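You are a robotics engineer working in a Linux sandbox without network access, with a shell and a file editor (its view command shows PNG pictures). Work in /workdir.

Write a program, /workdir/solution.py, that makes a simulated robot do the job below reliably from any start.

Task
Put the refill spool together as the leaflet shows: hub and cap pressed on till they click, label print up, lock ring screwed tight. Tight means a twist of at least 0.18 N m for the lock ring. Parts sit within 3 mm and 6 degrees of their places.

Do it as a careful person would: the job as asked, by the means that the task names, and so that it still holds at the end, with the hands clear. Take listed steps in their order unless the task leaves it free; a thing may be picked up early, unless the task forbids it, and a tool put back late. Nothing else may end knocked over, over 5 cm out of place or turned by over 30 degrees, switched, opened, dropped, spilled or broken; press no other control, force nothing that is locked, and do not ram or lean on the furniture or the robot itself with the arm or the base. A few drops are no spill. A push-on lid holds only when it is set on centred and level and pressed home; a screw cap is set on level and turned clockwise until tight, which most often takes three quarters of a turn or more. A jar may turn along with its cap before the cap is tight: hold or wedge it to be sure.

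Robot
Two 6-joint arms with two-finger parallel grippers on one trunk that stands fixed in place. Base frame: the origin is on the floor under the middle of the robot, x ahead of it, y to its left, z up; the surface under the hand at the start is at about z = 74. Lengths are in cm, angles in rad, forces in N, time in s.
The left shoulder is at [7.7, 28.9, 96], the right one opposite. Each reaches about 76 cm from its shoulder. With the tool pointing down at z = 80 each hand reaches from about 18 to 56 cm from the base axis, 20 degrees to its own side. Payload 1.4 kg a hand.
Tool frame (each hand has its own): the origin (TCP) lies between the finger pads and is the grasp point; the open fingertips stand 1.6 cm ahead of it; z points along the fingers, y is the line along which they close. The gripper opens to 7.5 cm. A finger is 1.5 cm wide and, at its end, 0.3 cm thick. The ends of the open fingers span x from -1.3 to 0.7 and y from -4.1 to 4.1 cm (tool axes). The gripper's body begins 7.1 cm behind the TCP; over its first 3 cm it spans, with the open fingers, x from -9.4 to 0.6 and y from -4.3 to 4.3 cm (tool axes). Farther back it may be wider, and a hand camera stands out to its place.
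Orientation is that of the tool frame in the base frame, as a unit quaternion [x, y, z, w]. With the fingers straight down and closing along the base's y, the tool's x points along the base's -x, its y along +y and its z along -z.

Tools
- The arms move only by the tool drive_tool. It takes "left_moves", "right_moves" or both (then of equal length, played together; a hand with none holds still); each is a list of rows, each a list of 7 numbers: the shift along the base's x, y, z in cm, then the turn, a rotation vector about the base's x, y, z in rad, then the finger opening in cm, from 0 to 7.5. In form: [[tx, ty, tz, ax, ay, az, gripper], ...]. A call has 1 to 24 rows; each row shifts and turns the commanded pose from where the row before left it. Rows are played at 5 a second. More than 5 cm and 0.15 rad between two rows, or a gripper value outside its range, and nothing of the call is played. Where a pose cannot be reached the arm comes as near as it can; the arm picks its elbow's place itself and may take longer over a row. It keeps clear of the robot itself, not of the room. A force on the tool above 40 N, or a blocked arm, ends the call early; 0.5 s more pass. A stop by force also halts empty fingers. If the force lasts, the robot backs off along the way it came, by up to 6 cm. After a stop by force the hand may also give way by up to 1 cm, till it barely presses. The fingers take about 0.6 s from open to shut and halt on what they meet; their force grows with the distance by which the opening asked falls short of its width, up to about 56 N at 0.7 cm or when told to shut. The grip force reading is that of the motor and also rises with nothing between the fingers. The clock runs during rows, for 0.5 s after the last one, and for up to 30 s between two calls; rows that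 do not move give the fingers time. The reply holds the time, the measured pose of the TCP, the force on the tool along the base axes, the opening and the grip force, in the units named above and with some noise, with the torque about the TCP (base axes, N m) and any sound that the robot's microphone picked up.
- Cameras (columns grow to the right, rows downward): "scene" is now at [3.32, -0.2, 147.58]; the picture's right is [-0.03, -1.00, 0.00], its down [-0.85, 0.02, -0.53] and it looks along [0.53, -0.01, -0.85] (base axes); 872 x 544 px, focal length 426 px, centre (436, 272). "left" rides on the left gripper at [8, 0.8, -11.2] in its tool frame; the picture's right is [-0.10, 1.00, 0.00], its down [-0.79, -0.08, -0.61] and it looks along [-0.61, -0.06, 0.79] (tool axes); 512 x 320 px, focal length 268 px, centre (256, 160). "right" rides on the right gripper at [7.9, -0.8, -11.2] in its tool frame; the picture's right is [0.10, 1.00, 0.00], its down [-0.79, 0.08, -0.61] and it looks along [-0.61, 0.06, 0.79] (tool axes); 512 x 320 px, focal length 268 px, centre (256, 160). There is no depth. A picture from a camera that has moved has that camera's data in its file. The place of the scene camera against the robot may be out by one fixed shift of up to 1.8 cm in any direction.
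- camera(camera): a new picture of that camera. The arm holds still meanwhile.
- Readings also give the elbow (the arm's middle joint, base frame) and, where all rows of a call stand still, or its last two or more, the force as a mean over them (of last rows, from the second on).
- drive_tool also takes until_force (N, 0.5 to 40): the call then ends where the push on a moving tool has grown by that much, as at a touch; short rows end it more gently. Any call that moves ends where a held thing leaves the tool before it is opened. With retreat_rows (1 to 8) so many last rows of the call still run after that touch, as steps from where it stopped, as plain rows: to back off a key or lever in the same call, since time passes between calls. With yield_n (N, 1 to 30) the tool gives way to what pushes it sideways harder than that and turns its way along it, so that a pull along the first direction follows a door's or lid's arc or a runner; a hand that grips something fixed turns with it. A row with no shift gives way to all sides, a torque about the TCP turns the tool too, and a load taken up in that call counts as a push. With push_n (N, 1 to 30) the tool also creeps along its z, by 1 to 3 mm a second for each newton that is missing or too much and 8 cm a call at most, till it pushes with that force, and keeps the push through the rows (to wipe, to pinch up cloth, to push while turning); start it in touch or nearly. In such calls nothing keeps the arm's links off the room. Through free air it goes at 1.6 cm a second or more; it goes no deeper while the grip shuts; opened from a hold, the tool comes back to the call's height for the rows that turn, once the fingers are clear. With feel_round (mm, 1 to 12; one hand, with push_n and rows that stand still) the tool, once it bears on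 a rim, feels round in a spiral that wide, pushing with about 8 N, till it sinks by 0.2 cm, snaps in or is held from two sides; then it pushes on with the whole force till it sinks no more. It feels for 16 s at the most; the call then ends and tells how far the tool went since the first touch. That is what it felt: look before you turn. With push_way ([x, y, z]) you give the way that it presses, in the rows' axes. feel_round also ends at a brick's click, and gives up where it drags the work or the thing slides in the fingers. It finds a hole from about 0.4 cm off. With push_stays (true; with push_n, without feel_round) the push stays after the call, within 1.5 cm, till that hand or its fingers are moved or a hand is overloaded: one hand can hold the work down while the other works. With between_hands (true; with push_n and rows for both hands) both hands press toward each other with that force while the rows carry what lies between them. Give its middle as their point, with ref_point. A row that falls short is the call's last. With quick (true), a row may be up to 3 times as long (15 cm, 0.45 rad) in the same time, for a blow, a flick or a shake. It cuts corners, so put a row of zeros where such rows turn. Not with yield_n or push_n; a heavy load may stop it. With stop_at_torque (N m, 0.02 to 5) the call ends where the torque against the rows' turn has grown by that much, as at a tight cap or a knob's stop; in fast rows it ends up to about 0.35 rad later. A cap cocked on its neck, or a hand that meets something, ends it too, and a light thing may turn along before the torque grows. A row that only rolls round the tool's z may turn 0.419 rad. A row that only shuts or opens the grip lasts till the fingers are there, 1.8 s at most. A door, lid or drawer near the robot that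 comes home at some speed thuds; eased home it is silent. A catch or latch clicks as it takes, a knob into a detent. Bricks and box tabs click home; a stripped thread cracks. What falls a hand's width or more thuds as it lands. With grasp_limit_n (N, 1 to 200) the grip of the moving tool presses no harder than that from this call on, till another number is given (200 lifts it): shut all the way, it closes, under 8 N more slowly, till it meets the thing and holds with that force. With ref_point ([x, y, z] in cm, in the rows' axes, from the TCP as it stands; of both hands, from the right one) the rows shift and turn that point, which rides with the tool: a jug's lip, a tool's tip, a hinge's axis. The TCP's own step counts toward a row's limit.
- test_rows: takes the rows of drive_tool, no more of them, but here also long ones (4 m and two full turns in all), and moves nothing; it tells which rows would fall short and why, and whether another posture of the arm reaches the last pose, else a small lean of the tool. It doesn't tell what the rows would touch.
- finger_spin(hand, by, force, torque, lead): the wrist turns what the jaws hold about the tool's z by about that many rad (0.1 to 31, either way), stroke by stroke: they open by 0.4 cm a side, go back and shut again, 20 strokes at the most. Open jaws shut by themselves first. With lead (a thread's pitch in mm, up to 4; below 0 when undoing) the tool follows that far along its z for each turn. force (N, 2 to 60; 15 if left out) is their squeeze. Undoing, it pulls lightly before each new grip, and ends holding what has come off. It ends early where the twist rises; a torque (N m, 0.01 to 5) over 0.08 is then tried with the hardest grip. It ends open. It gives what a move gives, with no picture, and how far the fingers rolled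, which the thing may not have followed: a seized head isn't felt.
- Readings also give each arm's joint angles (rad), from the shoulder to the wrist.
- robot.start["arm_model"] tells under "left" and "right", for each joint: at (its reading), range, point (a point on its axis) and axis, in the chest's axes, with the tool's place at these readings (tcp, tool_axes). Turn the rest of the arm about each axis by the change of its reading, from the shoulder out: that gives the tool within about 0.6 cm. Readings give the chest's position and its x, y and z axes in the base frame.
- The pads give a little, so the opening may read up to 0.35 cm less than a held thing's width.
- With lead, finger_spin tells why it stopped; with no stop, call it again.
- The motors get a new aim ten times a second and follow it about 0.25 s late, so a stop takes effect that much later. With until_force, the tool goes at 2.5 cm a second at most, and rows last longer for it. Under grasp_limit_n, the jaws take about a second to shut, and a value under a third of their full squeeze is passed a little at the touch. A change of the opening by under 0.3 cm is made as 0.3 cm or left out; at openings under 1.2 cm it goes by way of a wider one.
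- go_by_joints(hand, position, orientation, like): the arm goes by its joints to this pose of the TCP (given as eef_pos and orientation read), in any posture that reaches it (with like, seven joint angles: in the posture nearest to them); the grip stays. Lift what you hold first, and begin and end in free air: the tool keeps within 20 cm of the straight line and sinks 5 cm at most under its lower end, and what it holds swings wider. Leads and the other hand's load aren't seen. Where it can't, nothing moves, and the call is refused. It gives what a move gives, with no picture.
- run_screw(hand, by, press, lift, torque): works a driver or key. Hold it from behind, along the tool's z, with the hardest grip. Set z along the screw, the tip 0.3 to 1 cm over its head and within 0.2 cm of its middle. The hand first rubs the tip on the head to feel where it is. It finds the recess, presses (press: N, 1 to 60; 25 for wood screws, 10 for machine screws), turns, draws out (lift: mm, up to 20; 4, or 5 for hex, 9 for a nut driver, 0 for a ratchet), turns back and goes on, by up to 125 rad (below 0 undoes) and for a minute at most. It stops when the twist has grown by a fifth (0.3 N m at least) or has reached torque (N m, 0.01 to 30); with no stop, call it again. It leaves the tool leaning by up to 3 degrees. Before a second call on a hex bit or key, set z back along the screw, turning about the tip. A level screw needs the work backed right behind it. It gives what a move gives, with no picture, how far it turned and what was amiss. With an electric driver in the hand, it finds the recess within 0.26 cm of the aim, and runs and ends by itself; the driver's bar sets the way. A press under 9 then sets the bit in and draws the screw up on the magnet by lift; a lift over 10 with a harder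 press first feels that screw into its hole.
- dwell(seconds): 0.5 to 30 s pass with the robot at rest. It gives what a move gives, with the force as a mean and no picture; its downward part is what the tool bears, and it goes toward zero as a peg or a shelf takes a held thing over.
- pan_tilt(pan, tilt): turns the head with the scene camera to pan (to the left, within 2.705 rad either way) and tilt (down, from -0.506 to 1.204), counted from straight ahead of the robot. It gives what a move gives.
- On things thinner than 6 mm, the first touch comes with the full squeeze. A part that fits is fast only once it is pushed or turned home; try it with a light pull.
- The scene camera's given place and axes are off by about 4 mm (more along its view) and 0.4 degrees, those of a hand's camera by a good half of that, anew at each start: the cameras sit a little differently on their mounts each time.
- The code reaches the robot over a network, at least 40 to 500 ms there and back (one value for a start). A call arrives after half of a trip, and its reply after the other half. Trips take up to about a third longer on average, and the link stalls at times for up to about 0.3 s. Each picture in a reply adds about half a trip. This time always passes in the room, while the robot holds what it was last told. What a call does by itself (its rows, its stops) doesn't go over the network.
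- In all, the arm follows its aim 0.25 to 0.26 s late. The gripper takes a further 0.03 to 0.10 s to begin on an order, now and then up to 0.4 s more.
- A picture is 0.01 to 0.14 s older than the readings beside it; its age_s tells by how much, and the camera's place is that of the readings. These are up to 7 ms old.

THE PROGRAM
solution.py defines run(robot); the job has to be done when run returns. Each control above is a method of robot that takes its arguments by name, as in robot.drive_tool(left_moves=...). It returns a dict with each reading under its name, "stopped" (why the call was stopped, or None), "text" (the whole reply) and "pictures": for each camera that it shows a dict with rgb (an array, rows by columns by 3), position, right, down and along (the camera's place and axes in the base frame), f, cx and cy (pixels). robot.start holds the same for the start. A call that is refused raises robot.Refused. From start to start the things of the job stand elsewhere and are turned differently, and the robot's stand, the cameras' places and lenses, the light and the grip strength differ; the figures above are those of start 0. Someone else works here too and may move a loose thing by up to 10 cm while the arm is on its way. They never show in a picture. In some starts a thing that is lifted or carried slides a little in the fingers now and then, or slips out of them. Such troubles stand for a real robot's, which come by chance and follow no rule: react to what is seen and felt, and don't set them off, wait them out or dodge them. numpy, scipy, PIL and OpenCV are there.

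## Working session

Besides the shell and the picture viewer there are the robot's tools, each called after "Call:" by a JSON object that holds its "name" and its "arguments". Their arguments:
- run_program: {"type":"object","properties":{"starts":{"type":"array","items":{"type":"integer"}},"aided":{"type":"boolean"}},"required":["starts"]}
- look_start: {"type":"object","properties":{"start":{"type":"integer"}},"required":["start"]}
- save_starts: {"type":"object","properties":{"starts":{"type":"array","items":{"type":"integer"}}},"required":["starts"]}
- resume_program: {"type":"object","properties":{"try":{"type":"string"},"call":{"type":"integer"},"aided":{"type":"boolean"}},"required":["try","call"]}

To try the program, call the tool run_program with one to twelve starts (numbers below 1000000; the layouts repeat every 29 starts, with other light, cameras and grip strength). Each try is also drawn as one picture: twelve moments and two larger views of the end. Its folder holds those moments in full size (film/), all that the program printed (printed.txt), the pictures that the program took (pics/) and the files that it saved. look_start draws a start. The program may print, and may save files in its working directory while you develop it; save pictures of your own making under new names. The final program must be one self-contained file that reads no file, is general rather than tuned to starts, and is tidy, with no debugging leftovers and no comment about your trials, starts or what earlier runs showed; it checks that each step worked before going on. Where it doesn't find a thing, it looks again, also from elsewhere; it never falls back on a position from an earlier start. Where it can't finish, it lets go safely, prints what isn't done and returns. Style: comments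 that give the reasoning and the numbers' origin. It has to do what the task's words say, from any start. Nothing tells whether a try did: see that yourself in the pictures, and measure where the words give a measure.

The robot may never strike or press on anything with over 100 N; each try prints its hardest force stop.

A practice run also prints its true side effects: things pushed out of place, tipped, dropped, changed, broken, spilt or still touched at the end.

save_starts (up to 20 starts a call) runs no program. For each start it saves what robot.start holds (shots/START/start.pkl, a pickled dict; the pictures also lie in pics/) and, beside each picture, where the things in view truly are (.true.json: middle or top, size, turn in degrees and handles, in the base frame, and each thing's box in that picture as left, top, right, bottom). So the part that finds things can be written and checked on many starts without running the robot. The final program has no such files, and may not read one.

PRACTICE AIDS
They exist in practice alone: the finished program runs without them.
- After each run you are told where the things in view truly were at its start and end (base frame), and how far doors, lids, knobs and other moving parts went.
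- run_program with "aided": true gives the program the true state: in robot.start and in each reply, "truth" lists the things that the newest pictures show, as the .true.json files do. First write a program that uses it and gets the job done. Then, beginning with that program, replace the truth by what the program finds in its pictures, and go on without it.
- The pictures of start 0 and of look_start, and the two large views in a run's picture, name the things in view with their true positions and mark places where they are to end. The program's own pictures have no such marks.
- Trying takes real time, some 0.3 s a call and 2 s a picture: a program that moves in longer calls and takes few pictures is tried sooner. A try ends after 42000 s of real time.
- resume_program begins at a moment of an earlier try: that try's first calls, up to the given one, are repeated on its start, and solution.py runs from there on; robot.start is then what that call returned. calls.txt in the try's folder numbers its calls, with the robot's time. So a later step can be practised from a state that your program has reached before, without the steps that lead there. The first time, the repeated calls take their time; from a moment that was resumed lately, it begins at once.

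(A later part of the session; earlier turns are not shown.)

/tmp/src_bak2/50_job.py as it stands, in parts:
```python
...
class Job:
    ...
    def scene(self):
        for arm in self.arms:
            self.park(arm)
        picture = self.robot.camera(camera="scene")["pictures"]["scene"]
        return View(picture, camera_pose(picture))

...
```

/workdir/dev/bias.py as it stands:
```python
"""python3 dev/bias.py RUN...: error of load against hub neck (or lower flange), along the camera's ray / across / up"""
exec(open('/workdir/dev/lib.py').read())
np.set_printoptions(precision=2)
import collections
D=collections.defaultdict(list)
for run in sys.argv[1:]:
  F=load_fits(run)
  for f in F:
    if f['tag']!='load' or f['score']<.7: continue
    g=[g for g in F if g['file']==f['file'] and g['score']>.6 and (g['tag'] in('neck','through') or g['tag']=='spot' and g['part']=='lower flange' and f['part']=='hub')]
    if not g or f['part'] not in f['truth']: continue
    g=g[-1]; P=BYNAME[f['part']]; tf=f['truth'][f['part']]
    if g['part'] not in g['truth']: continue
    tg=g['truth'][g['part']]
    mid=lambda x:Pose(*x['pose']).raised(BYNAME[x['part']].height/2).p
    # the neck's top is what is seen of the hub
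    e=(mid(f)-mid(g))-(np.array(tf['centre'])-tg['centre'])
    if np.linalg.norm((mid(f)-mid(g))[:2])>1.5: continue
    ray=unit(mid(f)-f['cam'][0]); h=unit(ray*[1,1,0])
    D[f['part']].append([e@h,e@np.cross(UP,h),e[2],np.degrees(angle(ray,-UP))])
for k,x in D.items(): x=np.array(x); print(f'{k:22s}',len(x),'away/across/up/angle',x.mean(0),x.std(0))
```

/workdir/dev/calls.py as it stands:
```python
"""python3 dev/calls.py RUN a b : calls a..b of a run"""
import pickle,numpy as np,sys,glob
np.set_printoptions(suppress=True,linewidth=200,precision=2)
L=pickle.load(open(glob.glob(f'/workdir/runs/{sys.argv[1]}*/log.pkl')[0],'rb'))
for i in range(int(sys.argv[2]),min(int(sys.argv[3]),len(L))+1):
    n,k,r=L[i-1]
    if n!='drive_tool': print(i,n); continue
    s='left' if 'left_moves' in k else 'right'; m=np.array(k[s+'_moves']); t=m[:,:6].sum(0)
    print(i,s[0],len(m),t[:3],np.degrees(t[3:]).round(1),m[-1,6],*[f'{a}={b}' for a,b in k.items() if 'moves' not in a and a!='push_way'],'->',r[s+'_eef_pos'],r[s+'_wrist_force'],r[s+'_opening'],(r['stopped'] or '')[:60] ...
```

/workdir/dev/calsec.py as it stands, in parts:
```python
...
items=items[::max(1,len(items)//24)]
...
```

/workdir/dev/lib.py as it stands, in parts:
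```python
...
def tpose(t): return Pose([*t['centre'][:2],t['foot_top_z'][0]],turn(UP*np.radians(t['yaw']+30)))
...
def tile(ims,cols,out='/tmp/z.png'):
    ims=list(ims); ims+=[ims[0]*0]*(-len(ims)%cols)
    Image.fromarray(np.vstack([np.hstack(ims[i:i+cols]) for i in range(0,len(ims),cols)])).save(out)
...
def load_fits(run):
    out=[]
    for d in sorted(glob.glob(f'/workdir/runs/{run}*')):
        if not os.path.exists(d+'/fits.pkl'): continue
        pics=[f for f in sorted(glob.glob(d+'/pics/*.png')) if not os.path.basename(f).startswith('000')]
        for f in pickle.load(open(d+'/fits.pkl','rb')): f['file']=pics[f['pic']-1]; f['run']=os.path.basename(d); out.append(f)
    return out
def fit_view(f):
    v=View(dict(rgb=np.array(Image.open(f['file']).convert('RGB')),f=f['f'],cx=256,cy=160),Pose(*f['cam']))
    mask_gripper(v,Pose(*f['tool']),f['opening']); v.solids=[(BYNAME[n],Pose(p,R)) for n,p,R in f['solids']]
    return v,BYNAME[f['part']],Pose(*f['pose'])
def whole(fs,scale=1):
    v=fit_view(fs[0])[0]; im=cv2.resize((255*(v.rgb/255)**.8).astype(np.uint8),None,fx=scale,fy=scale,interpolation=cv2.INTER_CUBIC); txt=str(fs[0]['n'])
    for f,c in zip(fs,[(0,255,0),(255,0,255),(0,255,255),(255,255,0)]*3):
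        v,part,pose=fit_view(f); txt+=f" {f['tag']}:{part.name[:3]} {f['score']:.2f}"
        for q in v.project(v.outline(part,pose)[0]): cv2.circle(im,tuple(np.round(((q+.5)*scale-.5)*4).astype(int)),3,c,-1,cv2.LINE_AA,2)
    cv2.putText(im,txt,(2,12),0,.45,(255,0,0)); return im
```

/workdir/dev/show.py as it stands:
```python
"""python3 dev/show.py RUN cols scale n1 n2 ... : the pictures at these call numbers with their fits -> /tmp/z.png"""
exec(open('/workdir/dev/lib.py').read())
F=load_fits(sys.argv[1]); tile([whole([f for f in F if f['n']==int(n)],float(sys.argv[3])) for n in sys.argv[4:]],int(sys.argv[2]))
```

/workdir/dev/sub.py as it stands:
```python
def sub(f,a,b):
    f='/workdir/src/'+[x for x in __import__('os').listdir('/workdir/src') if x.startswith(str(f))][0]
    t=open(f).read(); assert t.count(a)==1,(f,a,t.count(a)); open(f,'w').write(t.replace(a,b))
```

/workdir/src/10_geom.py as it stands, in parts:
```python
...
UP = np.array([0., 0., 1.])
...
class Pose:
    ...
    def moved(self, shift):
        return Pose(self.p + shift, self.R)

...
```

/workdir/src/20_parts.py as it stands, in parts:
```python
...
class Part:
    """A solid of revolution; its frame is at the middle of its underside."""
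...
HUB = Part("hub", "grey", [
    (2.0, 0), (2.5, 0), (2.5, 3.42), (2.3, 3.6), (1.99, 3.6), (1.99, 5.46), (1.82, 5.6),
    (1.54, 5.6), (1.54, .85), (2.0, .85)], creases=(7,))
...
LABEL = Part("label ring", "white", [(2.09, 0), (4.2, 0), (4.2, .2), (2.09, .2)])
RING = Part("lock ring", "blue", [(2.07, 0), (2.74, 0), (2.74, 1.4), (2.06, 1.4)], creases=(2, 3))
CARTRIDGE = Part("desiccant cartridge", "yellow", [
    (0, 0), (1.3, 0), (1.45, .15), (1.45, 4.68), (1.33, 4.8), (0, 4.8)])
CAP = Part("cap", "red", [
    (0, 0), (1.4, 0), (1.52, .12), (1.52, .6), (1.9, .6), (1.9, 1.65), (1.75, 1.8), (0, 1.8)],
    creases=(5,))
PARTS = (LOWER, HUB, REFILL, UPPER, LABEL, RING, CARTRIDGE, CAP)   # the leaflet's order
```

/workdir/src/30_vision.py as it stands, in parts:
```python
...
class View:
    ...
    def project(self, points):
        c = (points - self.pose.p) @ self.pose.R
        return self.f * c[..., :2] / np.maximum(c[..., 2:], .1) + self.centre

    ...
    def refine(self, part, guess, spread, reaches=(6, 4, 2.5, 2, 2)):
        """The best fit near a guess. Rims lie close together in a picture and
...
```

```bash
cd /workdir; cat > /tmp/t.py <<'E'
exec(open('/workdir/dev/lib.py').read())
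np.set_printoptions(precision=2)
ims=[]
for run in ('027_start0','027_start2','027_start3','027_start6'):
    F=load_fits(run)
    f=[f for f in F if f['tag']=='load' and f['part']=='cap'][-1]
    fs=[g for g in F if g['file']==f['file']]
    for g in fs: print(run,g['n'],g['tag'],g['part'],g['pose'][0],round(g['score'],2),g['pose'][0]-tpose(g['truth'][g['part']]).p)
    im=whole([g for g in fs if g['tag']!='spot'],3.5); v=fit_view(f)[0]; c=(v.project(f['pose'][0])*3.5).astype(int)
    ims.append(im[max(c[1]-230,0):max(c[1]-230,0)+480,c[0]-240:c[0]+240])
tile(ims,4)
E
python3 /tmp/t.py
```

```text
027_start0 713 load cap [32.96 -5.43 80.75] 0.77 [-0.64 -1.63 -0.35]
027_start0 713 spot upper flange [33.27 -5.42 77.86] 0.91 [-0.63 -1.62 -0.34]
027_start0 713 neck hub [33.19 -5.45 74.06] 0.88 [-0.71 -1.65 -0.34]
027_start2 552 load cap [32.42  0.19 80.81] 0.87 [-0.18  1.19 -0.09]
027_start2 552 spot upper flange [32.5   0.09 78.21] 0.9 [-0.3   1.09  0.01]
027_start2 552 neck hub [32.43  0.14 74.41] 0.82 [-0.37  1.04  0.01]
027_start3 561 load cap [34.48  4.36 80.98] 0.7 [2.08 1.36 0.08]
027_start3 561 spot upper flange [34.45  4.35 78.34] 0.9 [1.85 1.05 0.14]
027_start3 561 neck hub [34.44  4.22 74.52] 0.84 [1.74 0.92 0.12]
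027_start6 525 load cap [33.28 -5.04 81.21] 0.81 [1.68 0.16 0.01]
027_start6 525 spot upper flange [33.33 -5.18 78.38] 0.92 [1.53 0.12 0.18]
027_start6 525 neck hub [33.31 -5.19 74.58] 0.81 [1.51 0.11 0.18]
```

View /tmp/z.png

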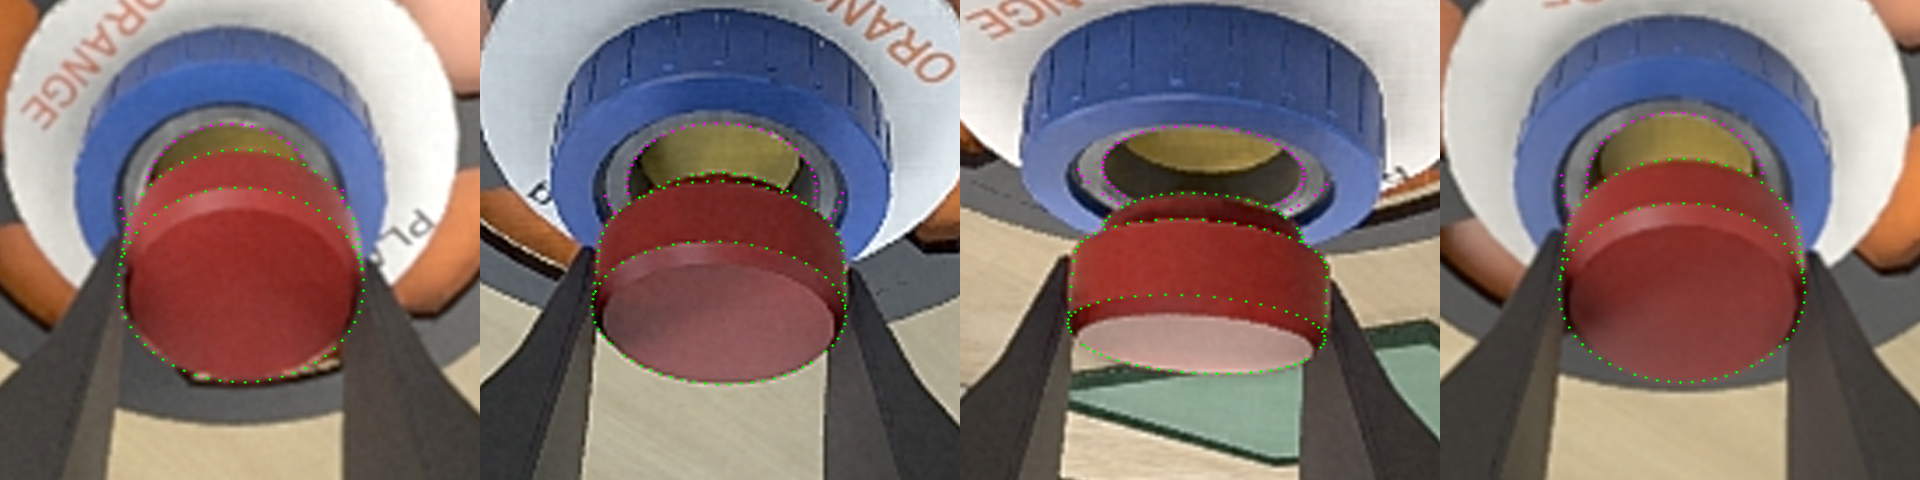

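```bash
cd /workdir; cat dev/calsec.py; for p in hub "lock" desicc cap refill lower; do echo -n "$p: "; for d in runs/027_start*; do awk "/STEP $p/{f=1} f&&/shut/{print; exit}" $d/debug.txt | grep -o "op [0-9.]* gf [0-9.]*"| tr '\n' ' '; done; echo; done; python3 - <<'E'
import json,glob
j=json.load(open(glob.glob('/workdir/shots/0/pics/*scene.true.json')[0]))
for t in (j if isinstance(j,list) else j.get('things',j)): print({k:v for k,v in t.items() if k in('name','size','size_cm')} if isinstance(t,dict) else t)
E
```

```text
exec(open('/workdir/dev/lib.py').read())
import itertools
F=sum((load_fits(r) for r in sys.argv[2:]),[]); part=[p for p in PARTS if p.name.startswith(sys.argv[1])][0]
seen=set(); items=[]
for f in F:
    if f['part']!=part.name or (f['run'],f['n']) in seen or f['score']<.45: continue
    seen.add((f['run'],f['n'])); v,_,pose=fit_view(f); ray=unit(pose.p-v.pose.p)
    lean=.03 if f['tag']=='load' else .007
    s=max((v.refine(part,pose,[.5,.5,.5,lean,lean,.05],start=pose.moved(ray*d+UP*e)) for d in(-.6,0,.6) for e in(-.25,0,.25)),key=lambda s:s.score)
    if s.score>.6: items.append([f,v,s.pose,lean,s.score])
items=items[::max(1,len(items)//24)]
print(len(items),'scores',np.round([i[4] for i in items],2))
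keys=[tuple(c) for c in part.section]; n=2*len(keys); H=np.zeros((n,n)); g=np.zeros(n); cnt=np.zeros(len(keys))
for f,v,pose,lean,_ in items:
    at,nr=v.outline(part,pose); edge,w=v.find_edges(v.project(at),nr,3); own=pose.inv(at); r=np.hypot(*own[:,:2].T)
    c=(at-v.pose.p)@v.pose.R; miss=dot(edge-v.project(at),nr)
    slope=(np.c_[nr,-dot(nr,c[:,:2])/c[:,2]]*v.f/c[:,2:])@v.pose.R.T
    rad=unit(own*[1,1,0])@pose.R.T; A=np.zeros((len(at),n))
    for i in range(len(at)):
        d=np.hypot(part.section[:,0]-r[i],part.section[:,1]-own[i,2]); k=d.argmin()
        if d[k]<.01: A[i,2*k]=slope[i]@rad[i]; A[i,2*k+1]=slope[i]@pose.axis; cnt[k]+=w[i]
        elif abs(part.section[:,0]-r[i]).min()<.001: k=(abs(part.section[:,0]-r[i])*100+d).argmin(); A[i,2*k]=slope[i]@rad[i]
    J=np.c_[slope,np.cross(at-pose.p,slope)]; w=w/(1+(miss/1.5)**2)**2/.5
    S=np.linalg.inv(J.T@(J*w[:,None])+np.diag(1/np.array([.5,.5,.5,lean,lean,.05])**2)); B=A.T@(J*w[:,None])
    H+=A.T@(A*w[:,None])-B@S@B.T; g+=A.T@(w*miss)-B@S@(J.T@(w*miss))
pr=np.ones(n)/.1**2
for k,(r,z) in enumerate(keys):
    if r==part.radius: pr[2*k]=1/.003**2
    if z==part.height: pr[2*k+1]=1/.003**2
C=np.linalg.inv(H+np.diag(pr)); d=C@g
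for k,(r,z) in enumerate(keys):
    if cnt[k]: print(k,(float(r),float(z)),'->',round(r+d[2*k],2),round(z+d[2*k+1],2),'sd',np.sqrt(np.diag(C))[2*k:2*k+2].round(3),int(cnt[k]))
tile([draw(v,part,pose,380,text=f"{f['n']} {s:.2f}") for f,v,pose,_,s in items[::max(1,len(items)//4)][:4]],4,f'/tmp/sec_{sys.argv[1]}.png')
hub: op 4.86 gf 54.1 op 4.87 gf 50.4 op 4.85 gf 51.5 op 4.9 gf 59.4 op 4.88 gf 57.6 op 4.85 gf 50.0 
lock: op 5.36 gf 54.1 op 5.36 gf 51.0 op 5.35 gf 48.7 op 5.36 gf 58.9 op 5.34 gf 53.7 op 5.38 gf 48.2 
desicc: op 2.81 gf 20.3 op 2.82 gf 19.5 op 2.83 gf 16.0 op 2.84 gf 18.0 op 2.81 gf 16.6 op 2.8 gf 19.9 
cap: op 3.61 gf 54.2 op 3.66 gf 49.9 op 3.65 gf 52.0 op 3.61 gf 54.7 op 3.65 gf 51.4 
refill: op 3.8 gf 53.0 op 3.69 gf 51.3 op 3.7 gf 50.3 op 3.72 gf 59.9 op 3.75 gf 57.8 op 3.83 gf 51.4 
lower: op 3.72 gf 54.8 op 3.75 gf 49.1 op 3.76 gf 49.0 op 3.8 gf 57.0 op 3.77 gf 53.1 op 3.77 gf 47.5 
{'name': 'lower flange', 'size': [14.0, 14.0, 1.2]}
{'name': 'filament refill', 'size': [12.4, 12.4, 3.6]}
{'name': 'upper flange', 'size': [14.0, 14.0, 0.4]}
{'name': 'label ring', 'size': [8.4, 8.4, 0.2]}
{'name': 'desiccant cartridge', 'size': [2.9, 2.9, 4.8]}
{'name': 'refill hub', 'size': [5.0, 5.0, 5.6]}
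{'name': 'lock ring', 'size': [5.5, 5.5, 1.4]}
{'name': 'hub cap', 'size': [3.8, 3.8, 1.8]}
{'name': 'flange tray', 'size': [27.0, 25.5, 2.2]}
{'name': 'refill tray', 'size': [27.0, 25.5, 1.2]}
```

```bash
cd /workdir; python3 - <<'E'
import re
t=open('dev/calsec.py').read()
t=t.replace("s=max((v.refine(part,pose,[.5,.5,.5,lean,lean,.05],start=pose.moved(ray*d+UP*e)) for d in(-.6,0,.6) for e in(-.25,0,.25)),key=lambda s:s.score)","s=v.refine(part,pose,[.5,.5,.5,lean,lean,.05])").replace("or f['score']<.45:","or f['score']<.7 or 'scene' in f['file'] or f['tag'] not in('load','spot'):").replace("np.array([.5,.5,.5,lean,lean,.05])","np.array([.5,.5,.5,lean,lean,.002])")
open('dev/calsec.py','w').write(t)
t=open('dev/bias.py').read()
t=t.replace("    mid=lambda","""    f=dict(f); g=dict(g)
    for x,sp in ((f,[.3,.3,.3,.04,.04,.04]),(g,[.15,.15,.03,.002,.002,.01] if g['tag']=='neck' else None)):
        if sp: v,p,q=fit_view(x); q=v.refine(p,q,sp).pose; x['pose']=(q.p,q.R)
    mid=lambda""")
open('dev/bias.py','w').write(t)
exec(open('dev/sub.py').read())
sub(20,"""(0, 0), (1.4, 0), (1.52, .12), (1.52, .6), (1.9, .6), (1.9, 1.65), (1.75, 1.8), (0, 1.8)],
    creases=(5,))""","""(0, 0), (1.4, 0), (1.52, .12), (1.52, .6), (1.88, .6), (1.88, 1.6), (1.68, 1.8), (0, 1.8)],
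    creases=(5, 6))""")
E
for p in cap lock desicc refill hub label; do echo == $p; python3 dev/calsec.py $p 026 027 | tail -n +2; done; python3 dev/bias.py 026 027
```

```text
== cap
 0.87 0.82 0.73 0.93 0.94 0.91 0.9  0.78 0.79 0.74 0.96 0.91 0.89 0.83 0.78 0.79]
1 (1.4, 0.0) -> 1.35 -0.04 sd [0.022 0.017] 134
2 (1.52, 0.12) -> 1.57 0.18 sd [0.015 0.02 ] 321
4 (1.88, 0.6) -> 1.88 0.56 sd [0.002 0.006] 1058
5 (1.88, 1.6) -> 1.88 1.58 sd [0.002 0.004] 1459
6 (1.68, 1.8) -> 1.69 1.8 sd [0.003 0.003] 1921
== lock
 0.84 0.95 0.94 0.94 0.86 0.86 0.88 0.95 0.94 0.93 0.83 0.84 0.85]
0 (2.07, 0.0) -> 2.07 0.12 sd [0.005 0.011] 1236
1 (2.74, 0.0) -> 2.74 0.04 sd [0.002 0.01 ] 955
2 (2.74, 1.4) -> 2.74 1.4 sd [0.002 0.003] 1950
3 (2.06, 1.4) -> 2.07 1.4 sd [0.002 0.003] 2294
== desicc
 0.76 0.93 0.95 0.94 0.8  0.85 0.89 0.94 0.95 0.94 0.81 0.85 0.87]
2 (1.45, 0.15) -> 1.45 0.15 sd [0.002 0.039] 978
3 (1.45, 4.68) -> 1.45 4.66 sd [0.002 0.035] 858
4 (1.33, 4.8) -> 1.3 4.8 sd [0.048 0.003] 56
== refill
0 (2.58, 0.0) -> 2.6 0.05 sd [0.013 0.022] 311
2 (6.2, 0.2) -> 6.2 0.16 sd [0.002 0.012] 648
3 (6.2, 3.38) -> 6.2 3.38 sd [0.002 0.005] 1268
4 (6.0, 3.6) -> 6.0 3.6 sd [0.007 0.003] 515
5 (2.89, 3.6) -> 2.9 3.6 sd [0.002 0.003] 1090
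6 (2.58, 3.6) -> 2.57 3.6 sd [0.002 0.003] 990
== hub
 0.71 0.79 0.79 0.87 0.87 0.88 0.76 0.8  0.85 0.84 0.86 0.88]
0 (2.0, 0.0) -> 2.0 -0.01 sd [0.049 0.083] 139
1 (2.5, 0.0) -> 2.5 0.12 sd [0.002 0.016] 865
2 (2.5, 3.42) -> 2.5 3.6 sd [0.002 0.028] 188
5 (1.99, 5.46) -> 1.95 5.52 sd [0.006 0.01 ] 1013
7 (1.54, 5.6) -> 1.53 5.6 sd [0.003 0.003] 2176
8 (1.54, 0.85) -> 1.56 0.8 sd [0.03  0.053] 257
== label
0 (2.09, 0.0) -> 2.07 0.18 sd [0.005 0.014] 558
1 (4.2, 0.0) -> 4.2 0.05 sd [0.003 0.017] 686
2 (4.2, 0.2) -> 4.2 0.2 sd [0.003 0.003] 1004
3 (2.09, 0.2) -> 2.08 0.2 sd [0.004 0.003] 509
hub                    22 away/across/up/angle [ 0.02 -0.   -0.01 29.97] [0.05 0.04 0.1  0.81]
upper flange           11 away/across/up/angle [-0.02 -0.   -0.12 36.24] [0.1  0.14 0.16 6.42]
label ring             14 away/across/up/angle [ 0.04 -0.02  0.01 33.78] [0.12 0.11 0.1  1.67]
lock ring              20 away/across/up/angle [-0.13  0.01  0.07 30.95] [0.05 0.04 0.03 0.67]
desiccant cartridge    19 away/across/up/angle [-0.05 -0.02  0.15 28.27] [0.06 0.05 0.07 1.44]
cap                    21 away/across/up/angle [ 0.06 -0.04  0.03 49.82] [ 0.1   0.03  0.06 10.14]
refill                 8 away/across/up/angle [-0.06 -0.01  0.14 33.18] [0.04 0.04 0.09 1.12]
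```

```bash
cd /workdir; python3 - <<'E'
exec(open('dev/sub.py').read())
sub(20,"""RING = Part("lock ring", "blue", [(2.07, 0), (2.74, 0), (2.74, 1.4), (2.06, 1.4)], creases=(2, 3))""","""RING = Part("lock ring", "blue", [
    (2.2, 0), (2.75, 0), (2.75, 1.4), (2.07, 1.4), (2.07, .13)], creases=(2, 3))""")
sub(20,"(0, 0), (1.4, 0), (1.52, .12), (1.52, .6), (1.88, .6), (1.88, 1.6), (1.68, 1.8), (0, 1.8)]","(0, 0), (1.36, 0), (1.53, .17), (1.53, .58), (1.88, .58), (1.88, 1.59), (1.69, 1.8), (0, 1.8)]")
sub(20,"(0, 0), (1.3, 0), (1.45, .15), (1.45, 4.68), (1.33, 4.8), (0, 4.8)])","(0, 0), (1.31, 0), (1.46, .15), (1.46, 4.65), (1.31, 4.8), (0, 4.8)])")
sub(20,"(1.99, 3.6), (1.99, 5.46), (1.82, 5.6),","(1.97, 3.6), (1.97, 5.48), (1.82, 5.6),")
E
python3 dev/bias.py 026 027; python3 dev/show.py 027_start4 3 1.3 510 521 561; python3 - <<'E'
exec(open('/workdir/dev/lib.py').read())
ims=[]
F=load_fits('027_start4')
for n in (487,510,514,521,561,564):
    f=[f for f in F if f['n']==n][0]; v,part,pose=fit_view(f); c=v.project(np.array(f['truth'][f['part']]['centre'])+[1.2,.2,0])
    k=3.; M=np.array([[k,0,165-k*c[0]],[0,k,165-k*c[1]]]); ims.append(cv2.warpAffine(v.rgb.astype(np.uint8),M,(330,330),flags=cv2.INTER_CUBIC))
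tile(ims,6,'/tmp/y.png')
E
```

```text
hub                    22 away/across/up/angle [ 0.02  0.   -0.01 29.97] [0.05 0.04 0.1  0.81]
upper flange           11 away/across/up/angle [-0.02 -0.   -0.12 36.24] [0.1  0.14 0.16 6.42]
label ring             14 away/across/up/angle [ 0.04 -0.02  0.01 33.78] [0.12 0.11 0.1  1.67]
lock ring              20 away/across/up/angle [-0.11  0.02  0.01 30.91] [0.05 0.05 0.03 0.65]
desiccant cartridge    19 away/across/up/angle [ 0.   -0.03  0.1  28.33] [0.06 0.05 0.07 1.44]
cap                    21 away/across/up/angle [ 0.06 -0.04  0.02 49.81] [ 0.08  0.03  0.06 10.13]
refill                 8 away/across/up/angle [-0.06 -0.01  0.14 33.18] [0.04 0.04 0.09 1.12]
```

View /tmp/y.png

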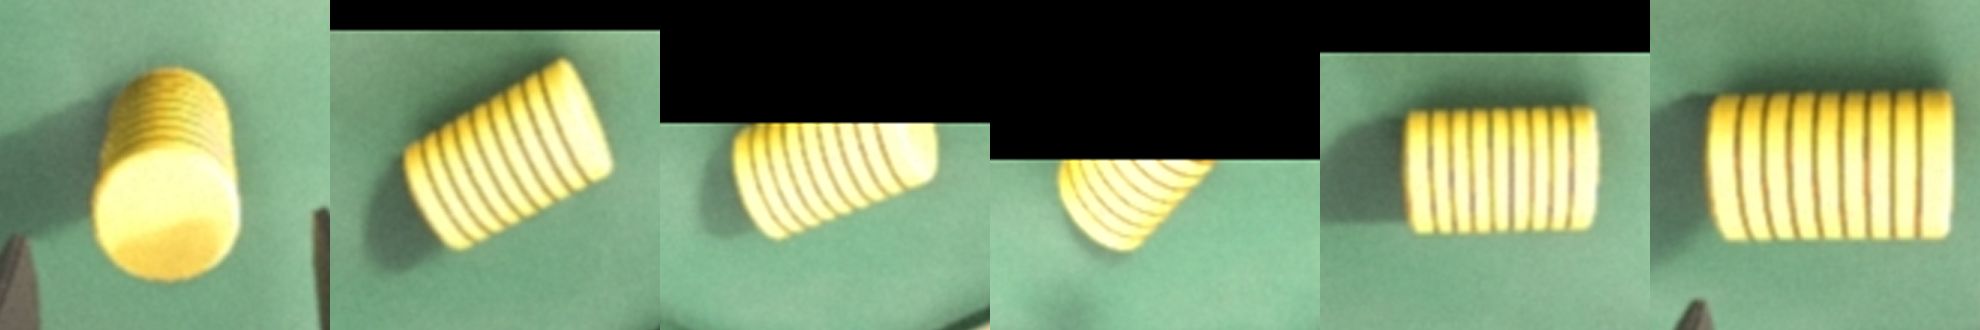

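```bash
cd /workdir; awk '$1>=512 && $1<=530' runs/027_start3/debug.txt | cut -c1-170; echo; awk '$1>=566 && $1<=590' runs/027_start5/debug.txt | cut -c1-170; grep "survey cap" runs/027_start5/debug.txt; echo; awk '$1>=165 && $1<=195' runs/027_start5/debug.txt | cut -c1-170; echo;  grep -E "ring lock|pop|snap" runs/027_start0/debug.txt | cut -c1-170; python3 dev/calls.py 027_start0 556 568
```

```text
514 l state 0.11 p[34.38  3.69 81.73] F[-1.3  1.   0.4] Tz 0.01 op 2.83 gf 16.2 
520 l spot upper  true [32.6  3.3 78.2] t0 s0.86 [34.41  3.92 78.36] lean[-0.1   0.17]
520 l neck hub true [32.7  3.3 74.4] t0 s0.96 [34.46  3.95 74.57] lean[-0.    0.01]
520 l inspect desicc true [32.7  3.2 74.4] t0 s0.00 [34.45  3.9  74.56] lean[-0.  0.] [-0.01 -0.05  0.  ]
520 l SETBACK the desiccant cartridge has not come to sit on its place
527 l spot upper  true [32.6  3.3 78.2] t0 s0.82 [34.55  4.06 78.25] lean[-0.03 -0.2 ]
527 l survey desicc true [32.7  3.2 74.4] t0 s0.90 [34.06  3.9  76.24] lean[3.15 1.14]
530 l spot upper  true [32.6  3.3 78.2] t0 s0.86 [34.35  3.98 78.32] lean[0.01 0.06]
530 l neck hub true [32.7  3.3 74.4] t0 s0.96 [34.41  4.   74.52] lean[-0.01  0.02]
530 l inspect desicc true [32.7  3.2 74.4] t0 s0.85 [34.29  3.89 74.52] lean[2.83 0.57] [-0.12 -0.12  0.  ]
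530 l STEP cap true [ 65.1 -31.5  73.8] t12

569 l state 0.12 p[31.43  2.46 82.14] F[-0.9  2.  -0.2] Tz 0.0 op 2.81 gf 16.4 
574 l spot upper  true [30.8  3.3 78.2] t0 s0.86 [31.04  2.96 78.29] lean[0.05 0.3 ]
574 l neck hub true [30.8  3.4 74.4] t0 s0.96 [31.04  3.12 74.49] lean[0.01 0.  ]
574 l inspect desicc true [30.9  3.3 74.4] t0 s0.93 [31.15  3.03 74.55] lean[ 1.06 -0.68] [ 0.11 -0.09  0.06]
574 l STEP cap true [ 60.4 -40.1  74.4] t0
574 l SETBACK the cap lies where no hand can take it
581 l spot upper  true [30.8  3.3 78.2] t0 s0.85 [31.59  3.42 77.72] lean[0.33 0.18]
581 l survey cap true [ 60.4 -40.1  74.4] t0 s0.80 [ 61.14 -40.31  74.24] lean[-6.34  2.3 ]
584 r spot cap true [ 60.4 -40.1  74.4] t0 s0.96 [ 61.51 -41.88  74.18] lean[-0.77 -0.54]
588 r spot cap true [ 60.4 -40.1  74.4] t0 s0.96 [ 61.7  -41.81  73.91] lean[-0.73  0.73]
  5 l survey cap true [ 60.4 -40.1  74.4] t0 s0.83 [73.18 -5.28 74.24] lean[-4.88  4.23]
581 l survey cap true [ 60.4 -40.1  74.4] t0 s0.80 [ 61.14 -40.31  74.24] lean[-6.34  2.3 ]

172 l load refill true [30.6  5.  78.7] t3 s0.89 [30.73  4.98 79.19] lean[ 2.65 -2.49] [0.04 0.02 0.01]
172 l through hub true [30.8  5.4 74.4] t0 s0.42 [30.76  4.89 74.48] lean[-0. -0.] [ 0.03 -0.04  0.01]
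173 l aim refill believed [0.01 0.01 4.37] true [-0.2 -0.4  4. ] err 0.46 lean [ 2.63 -2.28] t3
176 l state 1.32 p[33.44  8.32 81.97] F[-1.7  0.1  1.9] Tz 0.02 op 3.7 gf 54.6 
182 l load refill true [30.9  4.9 78.6] t3 s0.89 [30.89  4.84 79.1 ] lean[ 2.94 -2.95] [0.01 0.01 0.  ]
182 l through hub true [30.7  5.4 74.4] t0 s0.61 [30.89  5.15 74.46] lean[0. 0.] [ 0.15  0.22 -0.02]
187 l aim refill believed [-0.    0.02  4.12] true [ 0.1 -0.2  3.5] err 0.24 lean [ 3.66 -3.35] t4
191 l state 0.08 p[33.65  8.57 80.71] F[-1.9  0.4 -2.8] Tz 0.02 op 3.7 gf 54.2 

108 HEARD snap
108 l press p[32.72 -1.95 76.78] F[-2.2  2.  16.6] Tz -0.02 op 4.86 gf 54.8 heard: snap
391 r ring lock r true [33.  -0.1 79.7] t0 s0.93 [32.27 -1.99 79.42] lean[ 0.09 -0.62] [-0.05  0.01  0.86]
409 r ring lock r true [33.1 -0.2 79.5] t0 s0.93 [32.25 -1.97 79.23] lean[-0.03 -0.63] [-0.03  0.01  0.69]
429 r ring lock r true [33.3 -0.4 79.4] t0 s0.93 [32.48 -2.27 79.01] lean[ 0.53 -0.36] [-0.05  0.    0.5 ]
445 r ring lock r true [33.3 -0.6 79.2] t0 s0.94 [32.52 -2.41 78.8 ] lean[-0.06 -0.88] [-0.07  0.01  0.3 ]
466 r ring lock r true [33.4 -0.6 79. ] t0 s0.95 [32.53 -2.43 78.64] lean[ 0.3 -0.8] [-0.06 -0.    0.12]
504 r ring lock r true [33.7 -2.4 78.9] t0 s0.96 [33.34 -4.18 78.6 ] lean[ 2.  -0.3] [0.02 0.01 0.06]
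523 r ring lock r true [33.8 -2.6 78.9] t0 s0.95 [33.24 -4.27 78.53] lean[ 2.16 -0.29] [0.01 0.02 0.04]
540 r ring lock r true [33.8 -2.7 78.8] t0 s0.96 [33.24 -4.36 78.47] lean[ 2.25 -0.06] [0.   0.02 0.01]
556 r ring lock r true [33.8 -2.8 78.8] t0 s0.96 [33.36 -4.5  78.46] lean[1.89 0.42] [ 0.01  0.01 -0.01]
565 HEARD pop
565 r state 0.64 p[33.26 -4.66 80.82] F[-0.9 -0.7 -0.6] Tz -0.02 op 5.36 gf 53.9 heard: pop / stopped in row 5 (right hand): the torque grew by the amount asked; the comm
582 HEARD snap
582 r press p[33.24 -4.35 81.1 ] F[ 0.7 -2.3 19. ] Tz 0.0 op 4.37 gf 0.1 heard: snap
591 r ring lock r true [33.7 -2.9 78.8] t0 s0.96 [33.19 -4.53 78.52] lean[ 1.95 -0.45] [ 0.    0.02 -0.03]
741 HEARD snap
741 r press p[33.5  -5.4  82.09] F[-0.1  1.4 18.5] Tz -0.01 op 0.0 gf 39.8 heard: snap
556 camera
557 r 2 [-0.01 -0.12 -0.45] [-0.3  0.5 -0. ] 7.5 -> [33.63, -1.82, 83.21] [-1.0, -1.8, 1.1] 7.49  
558 r 1 [-0.05 -0.12 -0.4 ] [-0.3  0.5 -0.2] 7.5 -> [33.45, -1.96, 82.56] [-2.0, -1.0, 0.2] 7.49  
559 r 2 [ 0.11  0.01 -0.56] [-0.1  0.2 -0.1] 7.5 -> [33.62, -1.91, 82.27] [-0.1, -0.6, 0.2] 7.49  
560 r 1 [-0.03 -0.04 -0.42] [-0.3  0.3 -0. ] 7.5 -> [33.75, -1.85, 81.95] [-0.6, 0.0, 0.4] 7.49  
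561 r 1 [-0.11 -0.08 -0.51] [-0.4  0.5  0. ] 7.5 -> [33.61, -1.98, 81.38] [0.2, -0.4, 0.1] 7.49  
562 r 2 [0. 0. 0.] [0. 0. 0.] 0.0 grasp_limit_n=12 -> [33.52, -2.01, 81.18] [0.4, 0.2, 1.0] 5.4  
563 r 2 [0. 0. 0.] [0. 0. 0.] 0.0 grasp_limit_n=200 -> [33.51, -2.02, 81.18] [-0.2, -0.8, 1.3] 5.36  
564 r 4 [0. 0. 0.] [0. 0. 0.] 0.0 push_n=8 -> [33.55, -2.04, 81.08] [-0.1, -0.5, 5.3] 5.36  
565 r 8 [0. 0. 0.] [ -0.7   1.2 -36.6] 0.0 push_n=8 stop_at_torque=0.35 -> [33.44, -2.17, 81.39] [-0.9, -0.7, -0.6] 5.36 stopped in row 5 (right hand): the torque grew by the amount pop
566 r 2 [0. 0. 0.] [0. 0. 0.] 7.5 -> [33.51, -2.14, 81.37] [-0.7, -1.1, 0.6] 7.49  
567 r 4 [0.52 0.44 3.66] [ 1.2 -1.5 -0. ] 7.5 -> [33.85, -1.8, 83.92] [-0.5, 0.6, -1.6] 7.49  
568 r 2 [0.   0.   2.11] [0. 0. 0.] 7.5 -> [33.85, -1.86, 86.06] [0.0, -0.6, -1.2] 7.49  
```

```bash
cd /workdir; cat dev/rel.py; for s in 2 3 4 5 6; do echo == $s; awk '/STEP lock/,/STEP desicc/' runs/027_start$s/debug.txt | grep -E "ring lock|state 0.64" | tail -n 7 | sed -E 's/true.*lean\[[^]]*\]//; s/ p\[[^]]*\]//' | cut -c1-120; done; python3 - <<'E'
exec(open('/workdir/dev/lib.py').read())
ims=[]
for run,ns in (('027_start5',(172,182)),('026_start1',(137,147)),('027_start2',None)):
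    F=load_fits(run)
    for n in ns or [[f['n'] for f in F if f['tag']=='through'][1]]:
        fs=[g for g in F if g['n']==n and g['tag']=='through']; f=[g for g in F if g['n']==n and g['tag']=='load'][0]
        im=whole(fs,3); v=fit_view(f)[0]; c=(v.project(f['pose'][0]+UP*3.6)*3).astype(int)
        ims.append(np.pad(im,((200,200),(200,200),(0,0)))[c[1]:c[1]+380,c[0]:c[0]+380])
tile(ims,5)
E
```

```text
"""python3 dev/rel.py RUN : ring turn against the hub, hub against the flange"""
import pickle,sys,glob
for d in sorted(glob.glob(f'/workdir/runs/{sys.argv[1]}*')):
    L=pickle.load(open(d+'/log.pkl','rb')); last=None; out=[]
    for i,(n,k,r) in enumerate(L,1):
        T={t['name']:t for t in r.get('truth') or []}
        if all(x in T for x in('lock ring','refill hub','lower flange')) and T['lock ring']['centre'][2]>79 and T['lock ring']['centre'][2]<80.8:
            rel=T['lock ring']['yaw']-T['refill hub']['yaw']; hub=T['refill hub']['yaw']
            if last is not None and abs((last[0]-rel+180)%360-180)>=1: out.append(f"{i}:{(last[0]-rel+20)%360-20:.0f}/{(last[1]-hub+20)%360-20:.0f}@{T['lock ring']['centre'][2]-T['refill hub']['centre'][2]-2.3:.1f}")
            if last is None or abs((last[0]-rel+180)%360-180)>=1: last=rel,hub
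    print(d[-12:],*out)
== 2
353 r ring lock r  [-0.04  0.    0.52]
370 r ring lock r  [-0.04 -0.    0.32]
387 r ring lock r  [-0.04 -0.01  0.14]
423 r ring lock r  [-0.05  0.03  0.05]
434 r state 0.64 F[ 1.  -0.8  8.3] Tz 0.14 op 5.33 gf 51.7 
442 r ring lock r  [ 0.   -0.01  0.02]
450 r state 0.64 F[-2.  -3.2 -0.6] Tz -0.14 op 5.36 gf 51.3 stopped in row 3 (right hand): the torque grew by the amount
== 3
358 r ring lock r  [-0.01  0.02  0.56]
375 r ring lock r  [-0.03  0.    0.34]
399 r ring lock r  [-0.04  0.02  0.16]
434 r ring lock r  [-0.02  0.02  0.05]
447 r state 0.64 F[2.2 1.1 8.7] Tz 0.25 op 5.38 gf 51.7 
456 r ring lock r  [-0.01  0.01  0.02]
464 r state 0.64 F[-1.5 -1.9 -2.2] Tz -0.09 op 5.38 gf 50.5 stopped in row 5 (right hand): the torque grew by the amount
== 4
369 r ring lock r  [-0.01  0.01  0.54]
387 r ring lock r  [-0.03 -0.    0.33]
405 r ring lock r  [-0.04  0.01  0.16]
440 r ring lock r  [-0.04  0.02  0.06]
451 r state 0.64 F[2.9 1.  9. ] Tz 0.2 op 5.4 gf 59.7 
460 r ring lock r  [0.01 0.02 0.01]
468 r state 0.64 F[-0.1 -1.8 -2.6] Tz -0.06 op 5.4 gf 59.9 stopped in row 4 (right hand): the torque grew by the amount 
== 5
434 r ring lock r  [-0.06  0.    0.11]
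473 r ring lock r  [-0.    0.01  0.07]
483 r state 0.64 F[ 1.8  0.6 10.1] Tz 0.04 op 5.31 gf 58.0 
491 r ring lock r  [-0.02 -0.    0.07]
499 r state 0.64 F[ 1.7 -1.2  9.5] Tz 0.15 op 5.31 gf 58.0 
508 r ring lock r  [-0.02 -0.    0.04]
516 r state 0.64 F[-0.7 -0.3 -0.4] Tz -0.03 op 5.31 gf 57.2 stopped in row 3 (right hand): the torque grew by the amount
== 6
343 r ring lock r  [-0.03  0.01  0.51]
359 r ring lock r  [-0.03  0.01  0.31]
375 r ring lock r  [-0.04  0.01  0.13]
409 r ring lock r  [-0.01  0.01  0.03]
419 r state 0.64 F[ 2.8 -1.   9.1] Tz 0.03 op 5.35 gf 49.7 
428 r ring lock r  [ 0.01  0.04 -0.  ]
437 r state 0.64 F[ 1.1  0.  -1.3] Tz -0.05 op 5.35 gf 48.6 stopped in row 5 (right hand): the torque grew by the amount
```

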